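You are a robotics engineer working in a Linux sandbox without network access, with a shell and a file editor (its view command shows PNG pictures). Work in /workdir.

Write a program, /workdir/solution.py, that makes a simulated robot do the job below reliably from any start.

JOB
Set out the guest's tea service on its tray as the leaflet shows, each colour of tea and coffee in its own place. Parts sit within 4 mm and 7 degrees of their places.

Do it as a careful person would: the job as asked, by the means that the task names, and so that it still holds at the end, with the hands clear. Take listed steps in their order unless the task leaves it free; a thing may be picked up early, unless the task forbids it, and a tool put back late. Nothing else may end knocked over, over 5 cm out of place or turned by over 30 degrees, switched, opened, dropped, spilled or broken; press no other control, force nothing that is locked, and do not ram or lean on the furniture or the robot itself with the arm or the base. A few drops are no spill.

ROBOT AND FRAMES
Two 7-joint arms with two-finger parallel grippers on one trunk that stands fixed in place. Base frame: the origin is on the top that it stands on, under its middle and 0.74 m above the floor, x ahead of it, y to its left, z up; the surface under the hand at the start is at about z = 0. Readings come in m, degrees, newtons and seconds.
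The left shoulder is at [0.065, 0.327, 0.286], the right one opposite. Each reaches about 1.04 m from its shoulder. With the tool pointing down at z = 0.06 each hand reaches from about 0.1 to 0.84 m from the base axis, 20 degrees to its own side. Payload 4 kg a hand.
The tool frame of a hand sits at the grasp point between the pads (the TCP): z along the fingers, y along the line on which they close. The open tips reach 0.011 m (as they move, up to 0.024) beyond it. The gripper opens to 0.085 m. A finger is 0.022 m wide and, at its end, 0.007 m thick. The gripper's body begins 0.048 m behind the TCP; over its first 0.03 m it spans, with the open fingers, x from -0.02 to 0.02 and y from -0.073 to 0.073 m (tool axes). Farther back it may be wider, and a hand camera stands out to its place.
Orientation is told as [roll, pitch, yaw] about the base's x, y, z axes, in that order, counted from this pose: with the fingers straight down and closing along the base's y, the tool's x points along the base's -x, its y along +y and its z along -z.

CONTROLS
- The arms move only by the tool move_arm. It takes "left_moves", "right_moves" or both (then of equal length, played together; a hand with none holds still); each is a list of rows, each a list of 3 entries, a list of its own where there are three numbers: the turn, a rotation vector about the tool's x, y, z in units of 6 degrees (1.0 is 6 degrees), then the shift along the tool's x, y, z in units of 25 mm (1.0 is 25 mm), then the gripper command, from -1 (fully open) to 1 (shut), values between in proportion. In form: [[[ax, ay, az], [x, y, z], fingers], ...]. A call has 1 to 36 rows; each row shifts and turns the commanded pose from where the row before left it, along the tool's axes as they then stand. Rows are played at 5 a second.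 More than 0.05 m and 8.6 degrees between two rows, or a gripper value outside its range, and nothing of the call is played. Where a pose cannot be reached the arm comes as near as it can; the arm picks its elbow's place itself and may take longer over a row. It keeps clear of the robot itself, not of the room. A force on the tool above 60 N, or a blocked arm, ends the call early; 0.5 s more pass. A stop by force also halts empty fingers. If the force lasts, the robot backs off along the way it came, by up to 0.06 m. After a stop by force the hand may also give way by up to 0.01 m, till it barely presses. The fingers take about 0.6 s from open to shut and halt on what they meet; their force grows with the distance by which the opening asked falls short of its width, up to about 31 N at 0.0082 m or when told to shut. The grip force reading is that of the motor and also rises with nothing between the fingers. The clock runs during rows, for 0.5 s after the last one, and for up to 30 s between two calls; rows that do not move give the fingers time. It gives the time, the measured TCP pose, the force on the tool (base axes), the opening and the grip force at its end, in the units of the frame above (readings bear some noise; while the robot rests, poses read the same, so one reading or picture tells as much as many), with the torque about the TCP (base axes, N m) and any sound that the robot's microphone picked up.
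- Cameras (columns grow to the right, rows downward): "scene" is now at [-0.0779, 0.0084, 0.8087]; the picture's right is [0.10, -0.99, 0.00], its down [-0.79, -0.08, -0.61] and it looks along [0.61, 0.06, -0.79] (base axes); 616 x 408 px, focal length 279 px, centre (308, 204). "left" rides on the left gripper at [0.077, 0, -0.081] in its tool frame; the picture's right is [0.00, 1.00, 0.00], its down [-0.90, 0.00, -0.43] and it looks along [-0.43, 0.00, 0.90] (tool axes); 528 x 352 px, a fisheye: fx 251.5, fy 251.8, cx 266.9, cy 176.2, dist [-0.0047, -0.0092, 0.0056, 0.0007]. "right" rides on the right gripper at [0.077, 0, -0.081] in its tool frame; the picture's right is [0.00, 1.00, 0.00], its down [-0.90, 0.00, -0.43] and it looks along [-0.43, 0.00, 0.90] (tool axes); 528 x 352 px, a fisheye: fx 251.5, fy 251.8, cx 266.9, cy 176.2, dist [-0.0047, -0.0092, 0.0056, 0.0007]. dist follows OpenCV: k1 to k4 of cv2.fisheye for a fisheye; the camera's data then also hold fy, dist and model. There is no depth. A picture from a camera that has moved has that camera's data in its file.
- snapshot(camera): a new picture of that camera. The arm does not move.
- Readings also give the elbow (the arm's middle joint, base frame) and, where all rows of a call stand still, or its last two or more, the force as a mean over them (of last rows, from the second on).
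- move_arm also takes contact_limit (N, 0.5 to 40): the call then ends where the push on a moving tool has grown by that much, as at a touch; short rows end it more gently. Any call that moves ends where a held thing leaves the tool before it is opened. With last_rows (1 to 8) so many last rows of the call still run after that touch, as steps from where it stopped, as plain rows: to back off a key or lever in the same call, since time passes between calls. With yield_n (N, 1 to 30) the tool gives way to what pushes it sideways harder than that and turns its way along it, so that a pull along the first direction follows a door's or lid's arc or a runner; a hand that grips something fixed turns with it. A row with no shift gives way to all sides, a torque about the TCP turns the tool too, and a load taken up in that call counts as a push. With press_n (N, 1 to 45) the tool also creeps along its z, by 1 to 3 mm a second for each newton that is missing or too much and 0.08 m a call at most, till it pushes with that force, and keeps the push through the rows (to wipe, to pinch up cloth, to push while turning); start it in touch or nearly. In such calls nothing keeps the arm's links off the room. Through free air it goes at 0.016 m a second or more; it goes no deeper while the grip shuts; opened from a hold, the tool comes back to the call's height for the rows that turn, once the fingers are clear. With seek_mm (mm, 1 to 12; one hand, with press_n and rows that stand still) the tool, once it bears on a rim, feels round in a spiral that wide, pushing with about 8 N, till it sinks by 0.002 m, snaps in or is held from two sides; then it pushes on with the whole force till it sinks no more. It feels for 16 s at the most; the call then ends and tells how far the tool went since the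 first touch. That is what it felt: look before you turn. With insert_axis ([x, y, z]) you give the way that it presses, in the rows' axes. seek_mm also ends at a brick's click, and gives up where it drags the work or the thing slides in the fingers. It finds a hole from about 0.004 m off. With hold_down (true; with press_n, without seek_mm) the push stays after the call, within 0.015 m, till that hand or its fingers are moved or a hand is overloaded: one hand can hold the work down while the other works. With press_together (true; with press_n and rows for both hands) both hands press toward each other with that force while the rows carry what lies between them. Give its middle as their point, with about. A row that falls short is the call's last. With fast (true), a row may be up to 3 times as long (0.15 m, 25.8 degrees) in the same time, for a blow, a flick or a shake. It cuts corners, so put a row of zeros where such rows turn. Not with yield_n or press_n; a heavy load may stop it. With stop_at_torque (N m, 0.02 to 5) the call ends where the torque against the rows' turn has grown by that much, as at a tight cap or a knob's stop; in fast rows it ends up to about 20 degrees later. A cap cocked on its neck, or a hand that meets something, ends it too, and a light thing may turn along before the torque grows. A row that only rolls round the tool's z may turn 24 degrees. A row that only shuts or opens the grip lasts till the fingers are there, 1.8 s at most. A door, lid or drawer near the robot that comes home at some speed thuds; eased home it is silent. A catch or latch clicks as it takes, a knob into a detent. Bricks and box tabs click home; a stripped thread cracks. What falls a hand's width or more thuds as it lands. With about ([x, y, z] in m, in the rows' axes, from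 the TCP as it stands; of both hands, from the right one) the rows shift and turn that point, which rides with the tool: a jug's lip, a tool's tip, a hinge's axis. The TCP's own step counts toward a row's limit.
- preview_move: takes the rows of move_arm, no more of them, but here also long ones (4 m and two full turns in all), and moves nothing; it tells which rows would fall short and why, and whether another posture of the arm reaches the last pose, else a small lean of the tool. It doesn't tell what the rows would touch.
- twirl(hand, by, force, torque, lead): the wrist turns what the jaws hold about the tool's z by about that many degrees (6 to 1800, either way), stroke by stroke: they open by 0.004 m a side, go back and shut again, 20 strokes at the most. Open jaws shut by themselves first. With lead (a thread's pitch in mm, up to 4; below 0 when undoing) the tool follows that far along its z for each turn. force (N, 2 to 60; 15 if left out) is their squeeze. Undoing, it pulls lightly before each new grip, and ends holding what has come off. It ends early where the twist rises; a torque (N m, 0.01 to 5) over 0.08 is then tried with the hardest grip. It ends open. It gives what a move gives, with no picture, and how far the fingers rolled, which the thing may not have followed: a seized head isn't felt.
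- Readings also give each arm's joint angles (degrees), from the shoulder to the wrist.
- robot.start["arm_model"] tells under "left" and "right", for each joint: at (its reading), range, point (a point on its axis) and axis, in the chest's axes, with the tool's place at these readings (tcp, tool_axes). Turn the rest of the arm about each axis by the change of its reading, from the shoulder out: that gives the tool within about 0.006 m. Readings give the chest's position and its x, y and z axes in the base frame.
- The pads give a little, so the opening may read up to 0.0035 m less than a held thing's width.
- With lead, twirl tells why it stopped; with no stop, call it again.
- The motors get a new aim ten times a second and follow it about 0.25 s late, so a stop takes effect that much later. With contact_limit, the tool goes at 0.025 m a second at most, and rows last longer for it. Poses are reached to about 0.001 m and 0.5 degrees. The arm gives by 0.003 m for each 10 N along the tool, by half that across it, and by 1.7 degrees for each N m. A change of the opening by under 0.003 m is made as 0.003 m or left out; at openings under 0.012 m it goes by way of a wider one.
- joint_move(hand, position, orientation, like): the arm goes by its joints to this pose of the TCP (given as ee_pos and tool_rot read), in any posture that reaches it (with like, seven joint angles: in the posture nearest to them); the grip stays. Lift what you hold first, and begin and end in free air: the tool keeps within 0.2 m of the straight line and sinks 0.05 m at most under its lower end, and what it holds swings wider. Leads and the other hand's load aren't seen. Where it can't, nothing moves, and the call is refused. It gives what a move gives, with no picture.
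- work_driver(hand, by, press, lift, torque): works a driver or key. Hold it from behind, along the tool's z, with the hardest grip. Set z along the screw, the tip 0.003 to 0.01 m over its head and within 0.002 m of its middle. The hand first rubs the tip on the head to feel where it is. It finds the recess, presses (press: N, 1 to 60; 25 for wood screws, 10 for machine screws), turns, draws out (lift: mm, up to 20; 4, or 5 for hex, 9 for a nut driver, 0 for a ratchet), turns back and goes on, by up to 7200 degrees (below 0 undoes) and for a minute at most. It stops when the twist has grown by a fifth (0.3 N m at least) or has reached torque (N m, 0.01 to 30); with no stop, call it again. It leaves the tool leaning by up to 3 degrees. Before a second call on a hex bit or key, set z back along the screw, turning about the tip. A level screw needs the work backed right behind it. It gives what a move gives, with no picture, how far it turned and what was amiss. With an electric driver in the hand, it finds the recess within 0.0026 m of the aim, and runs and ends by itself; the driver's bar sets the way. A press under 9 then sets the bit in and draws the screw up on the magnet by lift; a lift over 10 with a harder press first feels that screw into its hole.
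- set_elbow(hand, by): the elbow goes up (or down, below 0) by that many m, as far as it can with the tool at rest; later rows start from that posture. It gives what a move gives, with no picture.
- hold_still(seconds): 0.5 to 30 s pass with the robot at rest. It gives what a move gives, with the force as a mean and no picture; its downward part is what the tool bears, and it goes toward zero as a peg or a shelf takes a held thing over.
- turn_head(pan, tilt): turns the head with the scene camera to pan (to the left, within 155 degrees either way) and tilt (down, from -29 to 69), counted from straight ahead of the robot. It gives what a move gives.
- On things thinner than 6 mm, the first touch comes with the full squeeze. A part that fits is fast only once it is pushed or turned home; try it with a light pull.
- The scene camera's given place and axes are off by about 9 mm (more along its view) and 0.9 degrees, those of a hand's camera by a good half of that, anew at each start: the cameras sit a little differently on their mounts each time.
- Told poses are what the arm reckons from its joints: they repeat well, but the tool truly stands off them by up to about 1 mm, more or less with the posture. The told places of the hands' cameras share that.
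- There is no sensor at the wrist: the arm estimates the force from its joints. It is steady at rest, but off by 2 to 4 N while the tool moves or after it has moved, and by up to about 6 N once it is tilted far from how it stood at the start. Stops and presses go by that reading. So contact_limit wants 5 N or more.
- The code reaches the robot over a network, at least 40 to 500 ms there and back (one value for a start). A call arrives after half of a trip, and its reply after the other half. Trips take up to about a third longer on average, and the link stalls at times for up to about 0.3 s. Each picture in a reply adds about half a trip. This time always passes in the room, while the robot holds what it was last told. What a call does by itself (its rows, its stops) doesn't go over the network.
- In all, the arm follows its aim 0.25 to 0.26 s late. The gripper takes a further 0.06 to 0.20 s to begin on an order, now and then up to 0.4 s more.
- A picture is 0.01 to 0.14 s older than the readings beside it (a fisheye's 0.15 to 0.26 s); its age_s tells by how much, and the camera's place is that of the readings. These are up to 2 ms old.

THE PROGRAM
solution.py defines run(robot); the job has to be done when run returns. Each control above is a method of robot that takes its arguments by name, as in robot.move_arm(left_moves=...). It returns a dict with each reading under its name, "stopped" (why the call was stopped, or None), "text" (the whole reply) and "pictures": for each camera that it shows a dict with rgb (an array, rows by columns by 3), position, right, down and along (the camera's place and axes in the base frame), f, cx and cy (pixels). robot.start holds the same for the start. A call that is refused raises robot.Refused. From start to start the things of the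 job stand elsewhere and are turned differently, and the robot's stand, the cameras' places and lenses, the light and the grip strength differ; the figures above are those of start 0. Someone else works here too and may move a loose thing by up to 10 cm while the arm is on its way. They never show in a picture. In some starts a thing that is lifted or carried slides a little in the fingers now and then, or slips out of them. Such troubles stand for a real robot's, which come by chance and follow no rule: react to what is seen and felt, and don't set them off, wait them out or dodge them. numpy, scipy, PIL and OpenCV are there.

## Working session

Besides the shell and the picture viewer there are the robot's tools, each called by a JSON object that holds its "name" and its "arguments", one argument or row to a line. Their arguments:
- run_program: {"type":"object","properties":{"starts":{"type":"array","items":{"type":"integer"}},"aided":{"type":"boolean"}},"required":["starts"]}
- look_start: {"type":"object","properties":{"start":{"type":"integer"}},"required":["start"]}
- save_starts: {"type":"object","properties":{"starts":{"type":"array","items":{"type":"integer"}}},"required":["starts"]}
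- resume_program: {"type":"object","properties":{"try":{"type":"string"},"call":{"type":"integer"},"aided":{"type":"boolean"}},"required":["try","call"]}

Start 0 reads:
clock: 0.0
left_ee_pos: [0.4188, 0.3466, 0.2845]
left_tool_rot: [0.0, -0.1, 0.1]
left_contact_force: [0.0, 0.0, 0.0]
left_torque: [0.0, 0.0, 0.0]
left_opening: 0.0852
left_gripper_force: 0.1
left_joint angles: [118.0, -42.9, 78.0, 103.0, 41.9, 88.4, 134.5]
left_elbow: [0.2008, 0.5739, 0.598]
right_ee_pos: [0.3674, -0.0798, 0.3276]
right_tool_rot: [0.0, 0.0, 0.1]
right_contact_force: [0.0, 0.0, 0.0]
right_torque: [0.0, 0.0, 0.0]
right_opening: 0.0852
right_gripper_force: 0.0
right_joint angles: [26.3, 12.8, -16.0, 88.6, 3.6, 79.0, 137.4]
right_elbow: [0.1449, -0.294, 0.696]
chest position: [0.0001, 0.0, 0.2859]
chest axes: [[1.0, 0.0004, 0.0], [-0.0004, 1.0, 0.0], [0.0, 0.0, 1.0]]
head pan, tilt: [5.8, 52.4]
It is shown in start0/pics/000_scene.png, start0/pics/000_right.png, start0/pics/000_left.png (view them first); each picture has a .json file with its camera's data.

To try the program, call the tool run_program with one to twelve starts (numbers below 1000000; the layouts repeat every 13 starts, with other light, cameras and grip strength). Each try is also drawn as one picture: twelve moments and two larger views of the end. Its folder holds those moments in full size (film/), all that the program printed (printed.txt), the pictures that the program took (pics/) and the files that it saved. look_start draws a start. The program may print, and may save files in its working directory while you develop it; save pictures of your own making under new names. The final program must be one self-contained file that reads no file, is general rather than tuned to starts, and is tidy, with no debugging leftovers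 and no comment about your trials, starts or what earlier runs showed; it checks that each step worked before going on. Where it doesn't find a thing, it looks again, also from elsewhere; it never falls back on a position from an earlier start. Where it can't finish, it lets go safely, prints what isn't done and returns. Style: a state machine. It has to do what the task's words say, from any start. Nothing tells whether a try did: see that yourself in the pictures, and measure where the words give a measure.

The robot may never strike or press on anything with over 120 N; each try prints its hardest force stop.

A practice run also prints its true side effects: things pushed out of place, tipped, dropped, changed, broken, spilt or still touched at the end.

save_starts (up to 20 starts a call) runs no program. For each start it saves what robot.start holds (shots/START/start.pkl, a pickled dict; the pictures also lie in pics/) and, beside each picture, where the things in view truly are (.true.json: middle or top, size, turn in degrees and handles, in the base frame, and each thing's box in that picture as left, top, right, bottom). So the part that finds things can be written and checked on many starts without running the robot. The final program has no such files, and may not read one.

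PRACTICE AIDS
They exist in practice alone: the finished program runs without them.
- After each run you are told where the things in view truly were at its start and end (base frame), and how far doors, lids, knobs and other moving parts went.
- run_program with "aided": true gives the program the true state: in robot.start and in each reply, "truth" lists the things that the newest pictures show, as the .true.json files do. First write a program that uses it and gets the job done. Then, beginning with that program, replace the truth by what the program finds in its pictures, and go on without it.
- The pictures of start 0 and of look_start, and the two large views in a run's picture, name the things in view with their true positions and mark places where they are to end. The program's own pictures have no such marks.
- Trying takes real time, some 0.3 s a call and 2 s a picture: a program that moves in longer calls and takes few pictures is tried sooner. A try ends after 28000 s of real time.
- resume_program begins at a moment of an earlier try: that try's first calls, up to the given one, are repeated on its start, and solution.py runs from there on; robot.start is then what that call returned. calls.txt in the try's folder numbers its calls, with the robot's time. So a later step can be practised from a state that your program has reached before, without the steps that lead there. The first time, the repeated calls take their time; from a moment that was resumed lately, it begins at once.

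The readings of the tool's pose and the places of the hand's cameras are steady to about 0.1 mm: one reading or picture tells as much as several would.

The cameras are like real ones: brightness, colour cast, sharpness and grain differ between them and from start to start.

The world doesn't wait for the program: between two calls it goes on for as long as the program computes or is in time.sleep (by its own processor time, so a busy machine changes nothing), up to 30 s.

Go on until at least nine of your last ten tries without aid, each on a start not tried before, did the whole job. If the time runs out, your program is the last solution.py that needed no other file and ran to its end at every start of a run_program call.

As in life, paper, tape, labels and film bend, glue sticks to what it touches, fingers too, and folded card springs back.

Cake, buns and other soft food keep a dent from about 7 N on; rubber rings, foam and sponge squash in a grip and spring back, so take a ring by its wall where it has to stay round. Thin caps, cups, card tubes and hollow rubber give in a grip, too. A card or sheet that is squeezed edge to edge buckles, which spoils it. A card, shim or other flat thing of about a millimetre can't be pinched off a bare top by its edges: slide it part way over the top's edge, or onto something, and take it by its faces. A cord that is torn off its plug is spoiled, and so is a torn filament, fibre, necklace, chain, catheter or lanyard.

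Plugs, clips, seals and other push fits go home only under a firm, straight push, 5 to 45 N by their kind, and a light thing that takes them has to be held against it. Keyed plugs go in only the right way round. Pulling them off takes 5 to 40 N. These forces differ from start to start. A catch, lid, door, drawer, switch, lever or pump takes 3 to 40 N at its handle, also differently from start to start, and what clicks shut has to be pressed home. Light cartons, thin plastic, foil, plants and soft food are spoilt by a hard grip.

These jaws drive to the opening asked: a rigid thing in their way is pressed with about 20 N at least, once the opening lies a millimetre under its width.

```bash
cd /workdir; ls -laR . | head -50; for f in start0/pics/*.json; do echo $f; cat $f; echo; done; nproc; free -g; python3 -V; pip list 2>/dev/null
```

```text
.:
total 16
drwxr-xr-x  4 agent agent 4096 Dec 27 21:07 .
drwxr-xr-x 22 root  root  4096 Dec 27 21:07 ..
drwxr-xr-x  2 agent agent 4096 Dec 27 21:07 pics
drwxr-xr-x  3 agent agent 4096 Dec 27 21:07 start0

./pics:
total 8
drwxr-xr-x 2 agent agent 4096 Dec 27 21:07 .
drwxr-xr-x 4 agent agent 4096 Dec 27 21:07 ..

./start0:
total 12
drwxr-xr-x 3 agent agent 4096 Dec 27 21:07 .
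drwxr-xr-x 4 agent agent 4096 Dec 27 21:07 ..
drwxr-xr-x 2 agent agent 4096 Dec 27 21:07 pics

./start0/pics:
total 952
drwxr-xr-x 2 agent agent   4096 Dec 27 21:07 .
drwxr-xr-x 3 agent agent   4096 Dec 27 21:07 ..
-rw-r--r-- 1 agent agent    271 Jan  1  1970 000_left.json
-rw-r--r-- 1 agent agent 293891 Jan  1  1970 000_left.png
-rw-r--r-- 1 agent agent    272 Jan  1  1970 000_right.json
-rw-r--r-- 1 agent agent 280323 Jan  1  1970 000_right.png
-rw-r--r-- 1 agent agent    198 Jan  1  1970 000_scene.json
-rw-r--r-- 1 agent agent 373924 Jan  1  1970 000_scene.png
start0/pics/000_left.json
{"position": [0.3424, 0.3469, 0.3663], "right": [-0.0002, 1.0, 0.0017], "down": [0.9019, -0.0005, 0.432], "along": [0.432, 0.0016, -0.9019], "f": 251.5, "cx": 266.9, "cy": 176.2, "fy": 251.8, "dist": [-0.0047, -0.0092, 0.0056, 0.0007], "model": "fisheye", "age_s": 0.229}
start0/pics/000_right.json
{"position": [0.2906, -0.0796, 0.408], "right": [-0.0007, 1.0, 0.0018], "down": [0.9026, -0.0002, 0.4305], "along": [0.4305, 0.002, -0.9026], "f": 251.5, "cx": 266.9, "cy": 176.2, "fy": 251.8, "dist": [-0.0047, -0.0092, 0.0056, 0.0007], "model": "fisheye", "age_s": 0.246}
start0/pics/000_scene.json
{"position": [-0.0779, 0.0084, 0.8087], "right": [0.1017, -0.9948, 0.0], "down": [-0.7879, -0.0806, -0.6106], "along": [0.6074, 0.0621, -0.792], "f": 278.7, "cx": 308.0, "cy": 204.0, "age_s": 0.041}
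2
               total        used        free      shared  buff/cache   available
Mem:               3           0           3           0           0           3
Swap:              0           0           0
Python 3.13.15
```

View /workdir/start0/pics/000_scene.png

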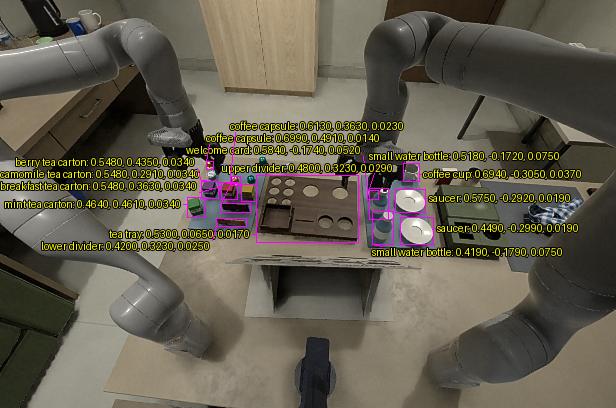

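View /workdir/start0/pics/000_right.png

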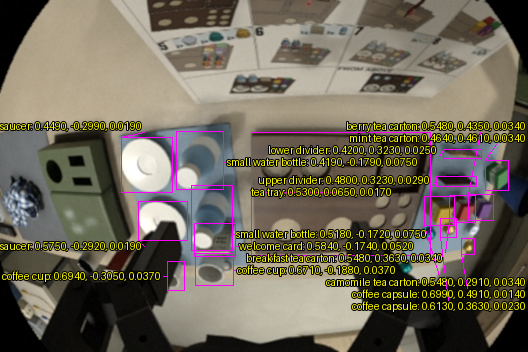

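View /workdir/start0/pics/000_left.png

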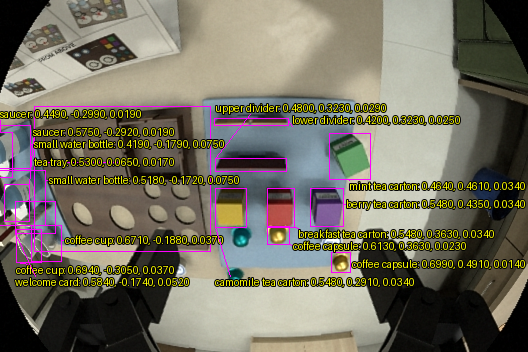

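{"name": "save_starts", "arguments": {
  "starts": [0,1,2,3,4,5,6,7,8,9,10,11,12]
}}

```text
shots/0: start.pkl, pics/000_scene.true.json, pics/000_right.true.json, pics/000_left.true.json
shots/1: start.pkl, pics/000_scene.true.json, pics/000_right.true.json, pics/000_left.true.json
shots/2: start.pkl, pics/000_scene.true.json, pics/000_right.true.json, pics/000_left.true.json
start 3: the simulator could not run this start; take another
shots/4: start.pkl, pics/000_scene.true.json, pics/000_right.true.json, pics/000_left.true.json
shots/5: start.pkl, pics/000_scene.true.json, pics/000_right.true.json, pics/000_left.true.json
shots/6: start.pkl, pics/000_scene.true.json, pics/000_right.true.json, pics/000_left.true.json
start 7: the simulator could not run this start; take another
shots/8: start.pkl, pics/000_scene.true.json, pics/000_right.true.json, pics/000_left.true.json
shots/9: start.pkl, pics/000_scene.true.json, pics/000_right.true.json, pics/000_left.true.json
shots/10: start.pkl, pics/000_scene.true.json, pics/000_right.true.json, pics/000_left.true.json
shots/11: start.pkl, pics/000_scene.true.json, pics/000_right.true.json, pics/000_left.true.json
shots/12: start.pkl, pics/000_scene.true.json, pics/000_right.true.json, pics/000_left.true.json
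```

{"name": "look_start", "arguments": {
  "start": 1
}}

```text
clock: 0.0
left_ee_pos: [0.4132, 0.6289, 0.2788]
left_tool_rot: [0.0, 0.0, 0.0]
left_contact_force: [0.0, 0.0, 0.0]
left_torque: [0.0, 0.0, 0.0]
left_opening: 0.0852
left_gripper_force: 0.1
left_joint angles: [-29.4, 22.5, 16.5, 84.1, -6.5, 74.3, -133.6]
left_elbow: [0.199, 0.4151, 0.6739]
right_ee_pos: [0.373, 0.0502, 0.325]
right_tool_rot: [0.1, -0.1, 0.1]
right_contact_force: [0.0, 0.0, 0.0]
right_torque: [0.0, 0.0, 0.0]
right_opening: 0.0852
right_gripper_force: 0.0
right_joint angles: [50.2, 25.2, -0.4, 70.6, 0.2, 84.1, 129.6]
right_elbow: [0.1789, -0.196, 0.6671]
chest position: [0.0001, 0.0002, 0.2857]
chest axes: [[1.0, 0.0, 0.0], [0.0, 1.0, 0.0], [0.0, 0.0, 1.0]]
head pan, tilt: [22.2, 53.3]
pictures: runs/002_start1/pics/000_scene.png, runs/002_start1/pics/000_right.png, runs/002_start1/pics/000_left.png
```

```bash
cd /workdir; ls -R shots/0 runs; for f in shots/0/pics/*.true.json; do echo $f; python3 -c "
import json,sys
d=json.load(open('$f'))
print(type(d))
for t in (d if isinstance(d,list) else d.items()): print(t)
"; done; python3 -c "
import pickle
s=pickle.load(open('shots/0/start.pkl','rb'))
for k,v in s.items():
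    if k=='pictures':
        for c,p in v.items(): print(c,{a:(b if a!='rgb' else b.shape) for a,b in p.items()})
    else: print(k,repr(v))
"; python3 -c "
import numpy, scipy, cv2, PIL; print(numpy.__version__, scipy.__version__, cv2.__version__, PIL.__version__)
import pkgutil; print([m.name for m in pkgutil.iter_modules() if 'site-packages' in str(m.module_finder)])"; which gcc g++ cc
```

```text
runs:
002_start1

runs/002_start1:
pics

runs/002_start1/pics:
000_left.json
000_left.png
000_right.json
000_right.png
000_scene.json
000_scene.png

shots/0:
pics
start.pkl

shots/0/pics:
000_left.json
000_left.png
000_left.true.json
000_right.json
000_right.png
000_right.true.json
000_scene.json
000_scene.png
000_scene.true.json
shots/0/pics/000_left.true.json
<class 'dict'>
('time_s', 0.0)
('things', [{'name': 'tea tray', 'centre': [0.53, 0.065, 0.017], 'size': [0.34, 0.26, 0.034], 'yaw': 90.0, 'tilt': 0, 'foot_top_z': [0.0, 0.034], 'box': [34, 106, 210, 251]}, {'name': 'saucer', 'centre': [0.449, -0.299, 0.019], 'size': [0.104, 0.104, 0.02], 'yaw': 93.0, 'tilt': 0, 'foot_top_z': [0.009, 0.029], 'box': [-13, 132, 12, 177]}, {'name': 'coffee cup', 'centre': [0.694, -0.305, 0.037], 'size': [0.074, 0.057, 0.056], 'yaw': -148.0, 'tilt': 0, 'foot_top_z': [0.009, 0.065], 'box': [16, 229, 41, 262]}, {'name': 'small water bottle', 'centre': [0.419, -0.179, 0.075], 'size': [0.05, 0.05, 0.132], 'yaw': 93.0, 'tilt': 0, 'foot_top_z': [0.009, 0.141], 'box': [-16, 125, 30, 168]}, {'name': 'saucer', 'centre': [0.575, -0.292, 0.019], 'size': [0.104, 0.104, 0.02], 'yaw': 93.0, 'tilt': 0, 'foot_top_z': [0.009, 0.029], 'box': [4, 184, 29, 221]}, {'name': 'coffee cup', 'centre': [0.671, -0.188, 0.037], 'size': [0.074, 0.057, 0.056], 'yaw': 93.0, 'tilt': 0, 'foot_top_z': [0.009, 0.065], 'box':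 [31, 225, 61, 261]}, {'name': 'small water bottle', 'centre': [0.518, -0.172, 0.075], 'size': [0.05, 0.05, 0.132], 'yaw': 151.0, 'tilt': 0, 'foot_top_z': [0.009, 0.141], 'box': [-8, 170, 45, 225]}, {'name': 'welcome card', 'centre': [0.584, -0.174, 0.052], 'size': [0.06, 0.004, 0.085], 'yaw': 93.0, 'tilt': 0, 'foot_top_z': [0.009, 0.094], 'box': [15, 201, 55, 233]}, {'name': 'lower divider', 'centre': [0.42, 0.323, 0.025], 'size': [0.097, 0.003, 0.032], 'yaw': 90.0, 'tilt': 0, 'foot_top_z': [0.009, 0.041], 'box': [214, 118, 288, 125]}, {'name': 'upper divider', 'centre': [0.48, 0.323, 0.029], 'size': [0.097, 0.003, 0.04], 'yaw': 90.0, 'tilt': 0, 'foot_top_z': [0.009, 0.049], 'box': [215, 158, 286, 171]}, {'name': 'breakfast tea carton', 'centre': [0.548, 0.363, 0.034], 'size': [0.038, 0.038, 0.05], 'yaw': 90.0, 'tilt': 0, 'foot_top_z': [0.009, 0.059], 'box': [267, 188, 294, 227]}, {'name': 'mint tea carton', 'centre': [0.464, 0.461, 0.034], 'size': [0.038, 0.038, 0.05], 'yaw': -153.0, 'tilt': 0, 'foot_top_z': [0.009, 0.059], 'box': [329, 133, 370, 179]}, {'name': 'camomile tea carton', 'centre': [0.548, 0.291, 0.034], 'size': [0.038, 0.038, 0.05], 'yaw': 90.0, 'tilt': 0, 'foot_top_z': [0.009, 0.059], 'box': [215, 188, 246, 227]}, {'name': 'berry tea carton', 'centre': [0.548, 0.435, 0.034], 'size': [0.038, 0.038, 0.05], 'yaw': 90.0, 'tilt': 0, 'foot_top_z': [0.009, 0.059], 'box': [310, 188, 343, 226]}, {'name': 'coffee capsule', 'centre': [0.699, 0.491, 0.014], 'size': [0.036, 0.036, 0.028], 'yaw': -117.0, 'tilt': 0, 'foot_top_z': [0.0, 0.028], 'box': [331, 252, 350, 272]}, {'name': 'coffee capsule', 'centre': [0.613, 0.363, 0.023], 'size': [0.036, 0.036, 0.028], 'yaw': 90.0, 'tilt': 0, 'foot_top_z': [0.009, 0.037], 'box': [267, 226, 289, 244]}])
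shots/0/pics/000_right.true.json
<class 'dict'>
('time_s', 0.0)
('things', [{'name': 'tea tray', 'centre': [0.53, 0.065, 0.017], 'size': [0.34, 0.26, 0.034], 'yaw': 90.0, 'tilt': 0, 'foot_top_z': [0.0, 0.034], 'box': [251, 132, 430, 255]}, {'name': 'saucer', 'centre': [0.449, -0.299, 0.019], 'size': [0.104, 0.104, 0.02], 'yaw': 93.0, 'tilt': 0, 'foot_top_z': [0.009, 0.029], 'box': [121, 137, 172, 192]}, {'name': 'coffee cup', 'centre': [0.694, -0.305, 0.037], 'size': [0.074, 0.057, 0.056], 'yaw': -148.0, 'tilt': 0, 'foot_top_z': [0.009, 0.065], 'box': [167, 261, 184, 290]}, {'name': 'small water bottle', 'centre': [0.419, -0.179, 0.075], 'size': [0.05, 0.05, 0.132], 'yaw': 93.0, 'tilt': 0, 'foot_top_z': [0.009, 0.141], 'box': [176, 131, 223, 189]}, {'name': 'saucer', 'centre': [0.575, -0.292, 0.019], 'size': [0.104, 0.104, 0.02], 'yaw': 93.0, 'tilt': 0, 'foot_top_z': [0.009, 0.029], 'box': [138, 201, 187, 240]}, {'name': 'coffee cup', 'centre': [0.671, -0.188, 0.037], 'size': [0.074, 0.057, 0.056], 'yaw': 93.0, 'tilt': 0, 'foot_top_z': [0.009, 0.065], 'box': [195, 253, 233, 285]}, {'name': 'small water bottle', 'centre': [0.518, -0.172, 0.075], 'size': [0.05, 0.05, 0.132], 'yaw': 151.0, 'tilt': 0, 'foot_top_z': [0.009, 0.141], 'box': [191, 185, 232, 250]}, {'name': 'welcome card', 'centre': [0.584, -0.174, 0.052], 'size': [0.06, 0.004, 0.085], 'yaw': 93.0, 'tilt': 0, 'foot_top_z': [0.009, 0.094], 'box': [194, 223, 235, 256]}, {'name': 'lower divider', 'centre': [0.42, 0.323, 0.025], 'size': [0.097, 0.003, 0.032], 'yaw': 90.0, 'tilt': 0, 'foot_top_z': [0.009, 0.041], 'box': [443, 149, 481, 158]}, {'name': 'upper divider', 'centre': [0.48, 0.323, 0.029], 'size': [0.097, 0.003, 0.04], 'yaw': 90.0, 'tilt': 0, 'foot_top_z': [0.009, 0.049], 'box': [436, 176, 476, 186]}, {'name':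 'breakfast tea carton', 'centre': [0.548, 0.363, 0.034], 'size': [0.038, 0.038, 0.05], 'yaw': 90.0, 'tilt': 0, 'foot_top_z': [0.009, 0.059], 'box': [449, 195, 475, 222]}, {'name': 'mint tea carton', 'centre': [0.464, 0.461, 0.034], 'size': [0.038, 0.038, 0.05], 'yaw': -153.0, 'tilt': 0, 'foot_top_z': [0.009, 0.059], 'box': [485, 160, 508, 190]}, {'name': 'camomile tea carton', 'centre': [0.548, 0.291, 0.034], 'size': [0.038, 0.038, 0.05], 'yaw': 90.0, 'tilt': 0, 'foot_top_z': [0.009, 0.059], 'box': [424, 196, 454, 225]}, {'name': 'berry tea carton', 'centre': [0.548, 0.435, 0.034], 'size': [0.038, 0.038, 0.05], 'yaw': 90.0, 'tilt': 0, 'foot_top_z': [0.009, 0.059], 'box': [468, 194, 493, 220]}, {'name': 'coffee capsule', 'centre': [0.699, 0.491, 0.014], 'size': [0.036, 0.036, 0.028], 'yaw': -117.0, 'tilt': 0, 'foot_top_z': [0.0, 0.028], 'box': [461, 238, 474, 254]}, {'name': 'coffee capsule', 'centre': [0.613, 0.363, 0.023], 'size': [0.036, 0.036, 0.028], 'yaw': 90.0, 'tilt': 0, 'foot_top_z': [0.009, 0.037], 'box': [440, 218, 456, 237]}])
shots/0/pics/000_scene.true.json
<class 'dict'>
('time_s', 0.0)
('things', [{'name': 'tea tray', 'centre': [0.53, 0.065, 0.017], 'size': [0.34, 0.26, 0.034], 'yaw': 90.0, 'tilt': 0, 'foot_top_z': [0.0, 0.034], 'box': [256, 175, 358, 242]}, {'name': 'saucer', 'centre': [0.449, -0.299, 0.019], 'size': [0.104, 0.104, 0.02], 'yaw': 93.0, 'tilt': 0, 'foot_top_z': [0.009, 0.029], 'box': [400, 217, 433, 244]}, {'name': 'coffee cup', 'centre': [0.694, -0.305, 0.037], 'size': [0.074, 0.057, 0.056], 'yaw': -148.0, 'tilt': 0, 'foot_top_z': [0.009, 0.065], 'box': [403, 163, 419, 181]}, {'name': 'small water bottle', 'centre': [0.419, -0.179, 0.075], 'size': [0.05, 0.05, 0.132], 'yaw': 93.0, 'tilt': 0, 'foot_top_z': [0.009, 0.141], 'box': [372, 211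, 393, 244]}, {'name': 'saucer', 'centre': [0.575, -0.292, 0.019], 'size': [0.104, 0.104, 0.02], 'yaw': 93.0, 'tilt': 0, 'foot_top_z': [0.009, 0.029], 'box': [395, 189, 425, 212]}, {'name': 'coffee cup', 'centre': [0.671, -0.188, 0.037], 'size': [0.074, 0.057, 0.056], 'yaw': 93.0, 'tilt': 0, 'foot_top_z': [0.009, 0.065]}, {'name': 'small water bottle', 'centre': [0.518, -0.172, 0.075], 'size': [0.05, 0.05, 0.132], 'yaw': 151.0, 'tilt': 0, 'foot_top_z': [0.009, 0.141], 'box': [369, 188, 388, 219]}, {'name': 'welcome card', 'centre': [0.584, -0.174, 0.052], 'size': [0.06, 0.004, 0.085], 'yaw': 93.0, 'tilt': 0, 'foot_top_z': [0.009, 0.094], 'box': [367, 190, 378, 199]}, {'name': 'lower divider', 'centre': [0.42, 0.323, 0.025], 'size': [0.097, 0.003, 0.032], 'yaw': 90.0, 'tilt': 0, 'foot_top_z': [0.009, 0.041], 'box': [216, 218, 246, 226]}, {'name': 'upper divider', 'centre': [0.48, 0.323, 0.029], 'size': [0.097, 0.003, 0.04], 'yaw': 90.0, 'tilt': 0, 'foot_top_z': [0.009, 0.049], 'box': [221, 203, 250, 212]}, {'name': 'breakfast tea carton', 'centre': [0.548, 0.363, 0.034], 'size': [0.038, 0.038, 0.05], 'yaw': 90.0, 'tilt': 0, 'foot_top_z': [0.009, 0.059], 'box': [221, 182, 237, 199]}, {'name': 'mint tea carton', 'centre': [0.464, 0.461, 0.034], 'size': [0.038, 0.038, 0.05], 'yaw': -153.0, 'tilt': 0, 'foot_top_z': [0.009, 0.059], 'box': [187, 197, 204, 217]}, {'name': 'camomile tea carton', 'centre': [0.548, 0.291, 0.034], 'size': [0.038, 0.038, 0.05], 'yaw': 90.0, 'tilt': 0, 'foot_top_z': [0.009, 0.059], 'box': [241, 184, 256, 201]}, {'name': 'berry tea carton', 'centre': [0.548, 0.435, 0.034], 'size': [0.038, 0.038, 0.05], 'yaw': 90.0, 'tilt': 0, 'foot_top_z': [0.009, 0.059], 'box': [201, 181, 218, 198]}, {'name': 'coffee capsule', 'centre': [0.699, 0.491, 0.014], 'size':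 [0.036, 0.036, 0.028], 'yaw': -117.0, 'tilt': 0, 'foot_top_z': [0.0, 0.028], 'box': [206, 161, 213, 169]}, {'name': 'coffee capsule', 'centre': [0.613, 0.363, 0.023], 'size': [0.036, 0.036, 0.028], 'yaw': 90.0, 'tilt': 0, 'foot_top_z': [0.009, 0.037], 'box': [230, 176, 240, 185]}])
stopped None
text 'clock: 0.0\nleft_ee_pos: [0.4188, 0.3466, 0.2845]\nleft_tool_rot: [0.0, -0.1, 0.1]\nleft_contact_force: [0.0, 0.0, 0.0]\nleft_torque: [0.0, 0.0, 0.0]\nleft_opening: 0.0852\nleft_gripper_force: 0.1\nleft_joint angles: [118.0, -42.9, 78.0, 103.0, 41.9, 88.4, 134.5]\nleft_elbow: [0.2008, 0.5739, 0.598]\nright_ee_pos: [0.3674, -0.0798, 0.3276]\nright_tool_rot: [0.0, 0.0, 0.1]\nright_contact_force: [0.0, 0.0, 0.0]\nright_torque: [0.0, 0.0, 0.0]\nright_opening: 0.0852\nright_gripper_force: 0.0\nright_joint angles: [26.3, 12.8, -16.0, 88.6, 3.6, 79.0, 137.4]\nright_elbow: [0.1449, -0.294, 0.696]\nchest position: [0.0001, 0.0, 0.2859]\nchest axes: [[1.0, 0.0004, 0.0], [-0.0004, 1.0, 0.0], [0.0, 0.0, 1.0]]\nhead pan, tilt: [5.8, 52.4]'
clock 0.0
left_ee_pos [0.4188, 0.3466, 0.2845]
left_tool_rot [0.0, -0.1, 0.1]
left_contact_force [0.0, 0.0, 0.0]
left_torque [0.0, 0.0, 0.0]
left_opening 0.0852
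left_gripper_force 0.1
left_joint angles [118.0, -42.9, 78.0, 103.0, 41.9, 88.4, 134.5]
left_elbow [0.2008, 0.5739, 0.598]
right_ee_pos [0.3674, -0.0798, 0.3276]
right_tool_rot [0.0, 0.0, 0.1]
right_contact_force [0.0, 0.0, 0.0]
right_torque [0.0, 0.0, 0.0]
right_opening 0.0852
right_gripper_force 0.0
right_joint angles [26.3, 12.8, -16.0, 88.6, 3.6, 79.0, 137.4]
right_elbow [0.1449, -0.294, 0.696]
chest position [0.0001, 0.0, 0.2859]
chest axes [[1.0, 0.0004, 0.0], [-0.0004, 1.0, 0.0], [0.0, 0.0, 1.0]]
head pan, tilt [5.8, 52.4]
scene {'position': array([-0.0779,  0.0084,  0.8087]), 'right': array([ 0.1017, -0.9948,  0.    ]), 'down': array([-0.7879, -0.0806, -0.6106]), 'along': array([ 0.6074,  0.0621, -0.792 ]), 'f': 278.7, 'cx': 308.0, 'cy': 204.0, 'age_s': 0.041, 'rgb': (408, 616, 3)}
right {'position': array([ 0.2906, -0.0796,  0.408 ]), 'right': array([-7.0e-04,  1.0e+00,  1.8e-03]), 'down': array([ 9.026e-01, -2.000e-04,  4.305e-01]), 'along': array([ 0.4305,  0.002 , -0.9026]), 'f': 251.5, 'cx': 266.9, 'cy': 176.2, 'fy': 251.8, 'dist': array([-0.0047, -0.0092,  0.0056,  0.0007]), 'model': 'fisheye', 'age_s': 0.246, 'rgb': (352, 528, 3)}
left {'position': array([0.3424, 0.3469, 0.3663]), 'right': array([-2.0e-04,  1.0e+00,  1.7e-03]), 'down': array([ 9.019e-01, -5.000e-04,  4.320e-01]), 'along': array([ 0.432 ,  0.0016, -0.9019]), 'f': 251.5, 'cx': 266.9, 'cy': 176.2, 'fy': 251.8, 'dist': array([-0.0047, -0.0092,  0.0056,  0.0007]), 'model': 'fisheye', 'age_s': 0.229, 'rgb': (352, 528, 3)}
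arm_model {'left': {'at': [117.96, -42.9, 78.01, 102.96, 41.89, 88.41, 134.48], 'range': [[-175.0, 175.0], [-126.0, 126.0], [-175.0, 175.0], [2.0, 145.0], [-175.0, 175.0], [-117.0, 117.0], [-175.0, 175.0]], 'point': [[0.06, 0.33, -0.1283], [0.0647, 0.3275, 0.0], [0.1375, 0.451, 0.1542], [0.2014, 0.574, 0.3125], [0.3441, 0.4221, 0.3113], [0.4183, 0.3464, 0.3085], [0.4186, 0.3464, 0.141]], 'axis': [[0.0, 0.0, -1.0], [0.8833, -0.4689, 0.0], [0.3192, 0.6012, 0.7326], [0.5195, 0.5355, -0.6658], [0.7009, -0.7128, -0.0264], [0.7131, 0.7011, 0.0023], [0.0026, 0.0006, -1.0]], 'slides': [False, False, False, False, False, False, False], 'tcp': [0.4189, 0.3465, -0.001], 'tool_axes': [[-1.0, -0.0006, -0.0026], [-0.0006, 1.0, 0.0006], [0.0026, 0.0006, -1.0]]}, 'right': {'at': [26.31, 12.85, -16.04, 88.62, 3.57, 79.0, 137.42], 'range': [[-175.0, 175.0], [-126.0, 126.0], [-175.0, 175.0], [2.0, 145.0], [-175.0, 175.0], [-117.0, 117.0], [-175.0, 175.0]], 'point': [[0.06, -0.33, -0.1283], [0.0624, -0.3348, 0.0], [0.1071, -0.3198, 0.2051], [0.1448, -0.2943, 0.4107], [0.2911, -0.1509, 0.3714], [0.3674, -0.0803, 0.3513], [0.3674, -0.0801, 0.1838]], 'axis': [[0.0, 0.0, 1.0], [-0.4433, 0.8964, 0.0], [-0.1993, -0.0986, -0.975], [-0.6675, 0.7421, 0.0614], [-0.722, -0.6652, 0.1901], [-0.6775, 0.7355, 0.0003], [-0.0004, -0.0007, 1.0]], 'slides': [False, False, False, False, False, False, False], 'tcp': [0.3674, -0.08, 0.0418], 'tool_axes': [[-1.0, -0.0012, -0.0004], [-0.0012, 1.0, 0.0007], [0.0004, 0.0007, -1.0]]}}
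2.3.5 1.16.1 4.12.0 12.3.0
['OpenGL', 'PIL', 'absl', 'etils', 'fsspec', 'glfw', 'importlib_resources', 'mujoco', 'numpy', 'scipy', 'typing_extensions', 'zipp']which: no gcc in (/usr/local/sbin:/usr/local/bin:/usr/sbin:/usr/bin:/sbin:/bin)
which: no g++ in (/usr/local/sbin:/usr/local/bin:/usr/sbin:/usr/bin:/sbin:/bin)
which: no cc in (/usr/local/sbin:/usr/local/bin:/usr/sbin:/usr/bin:/sbin:/bin)
```

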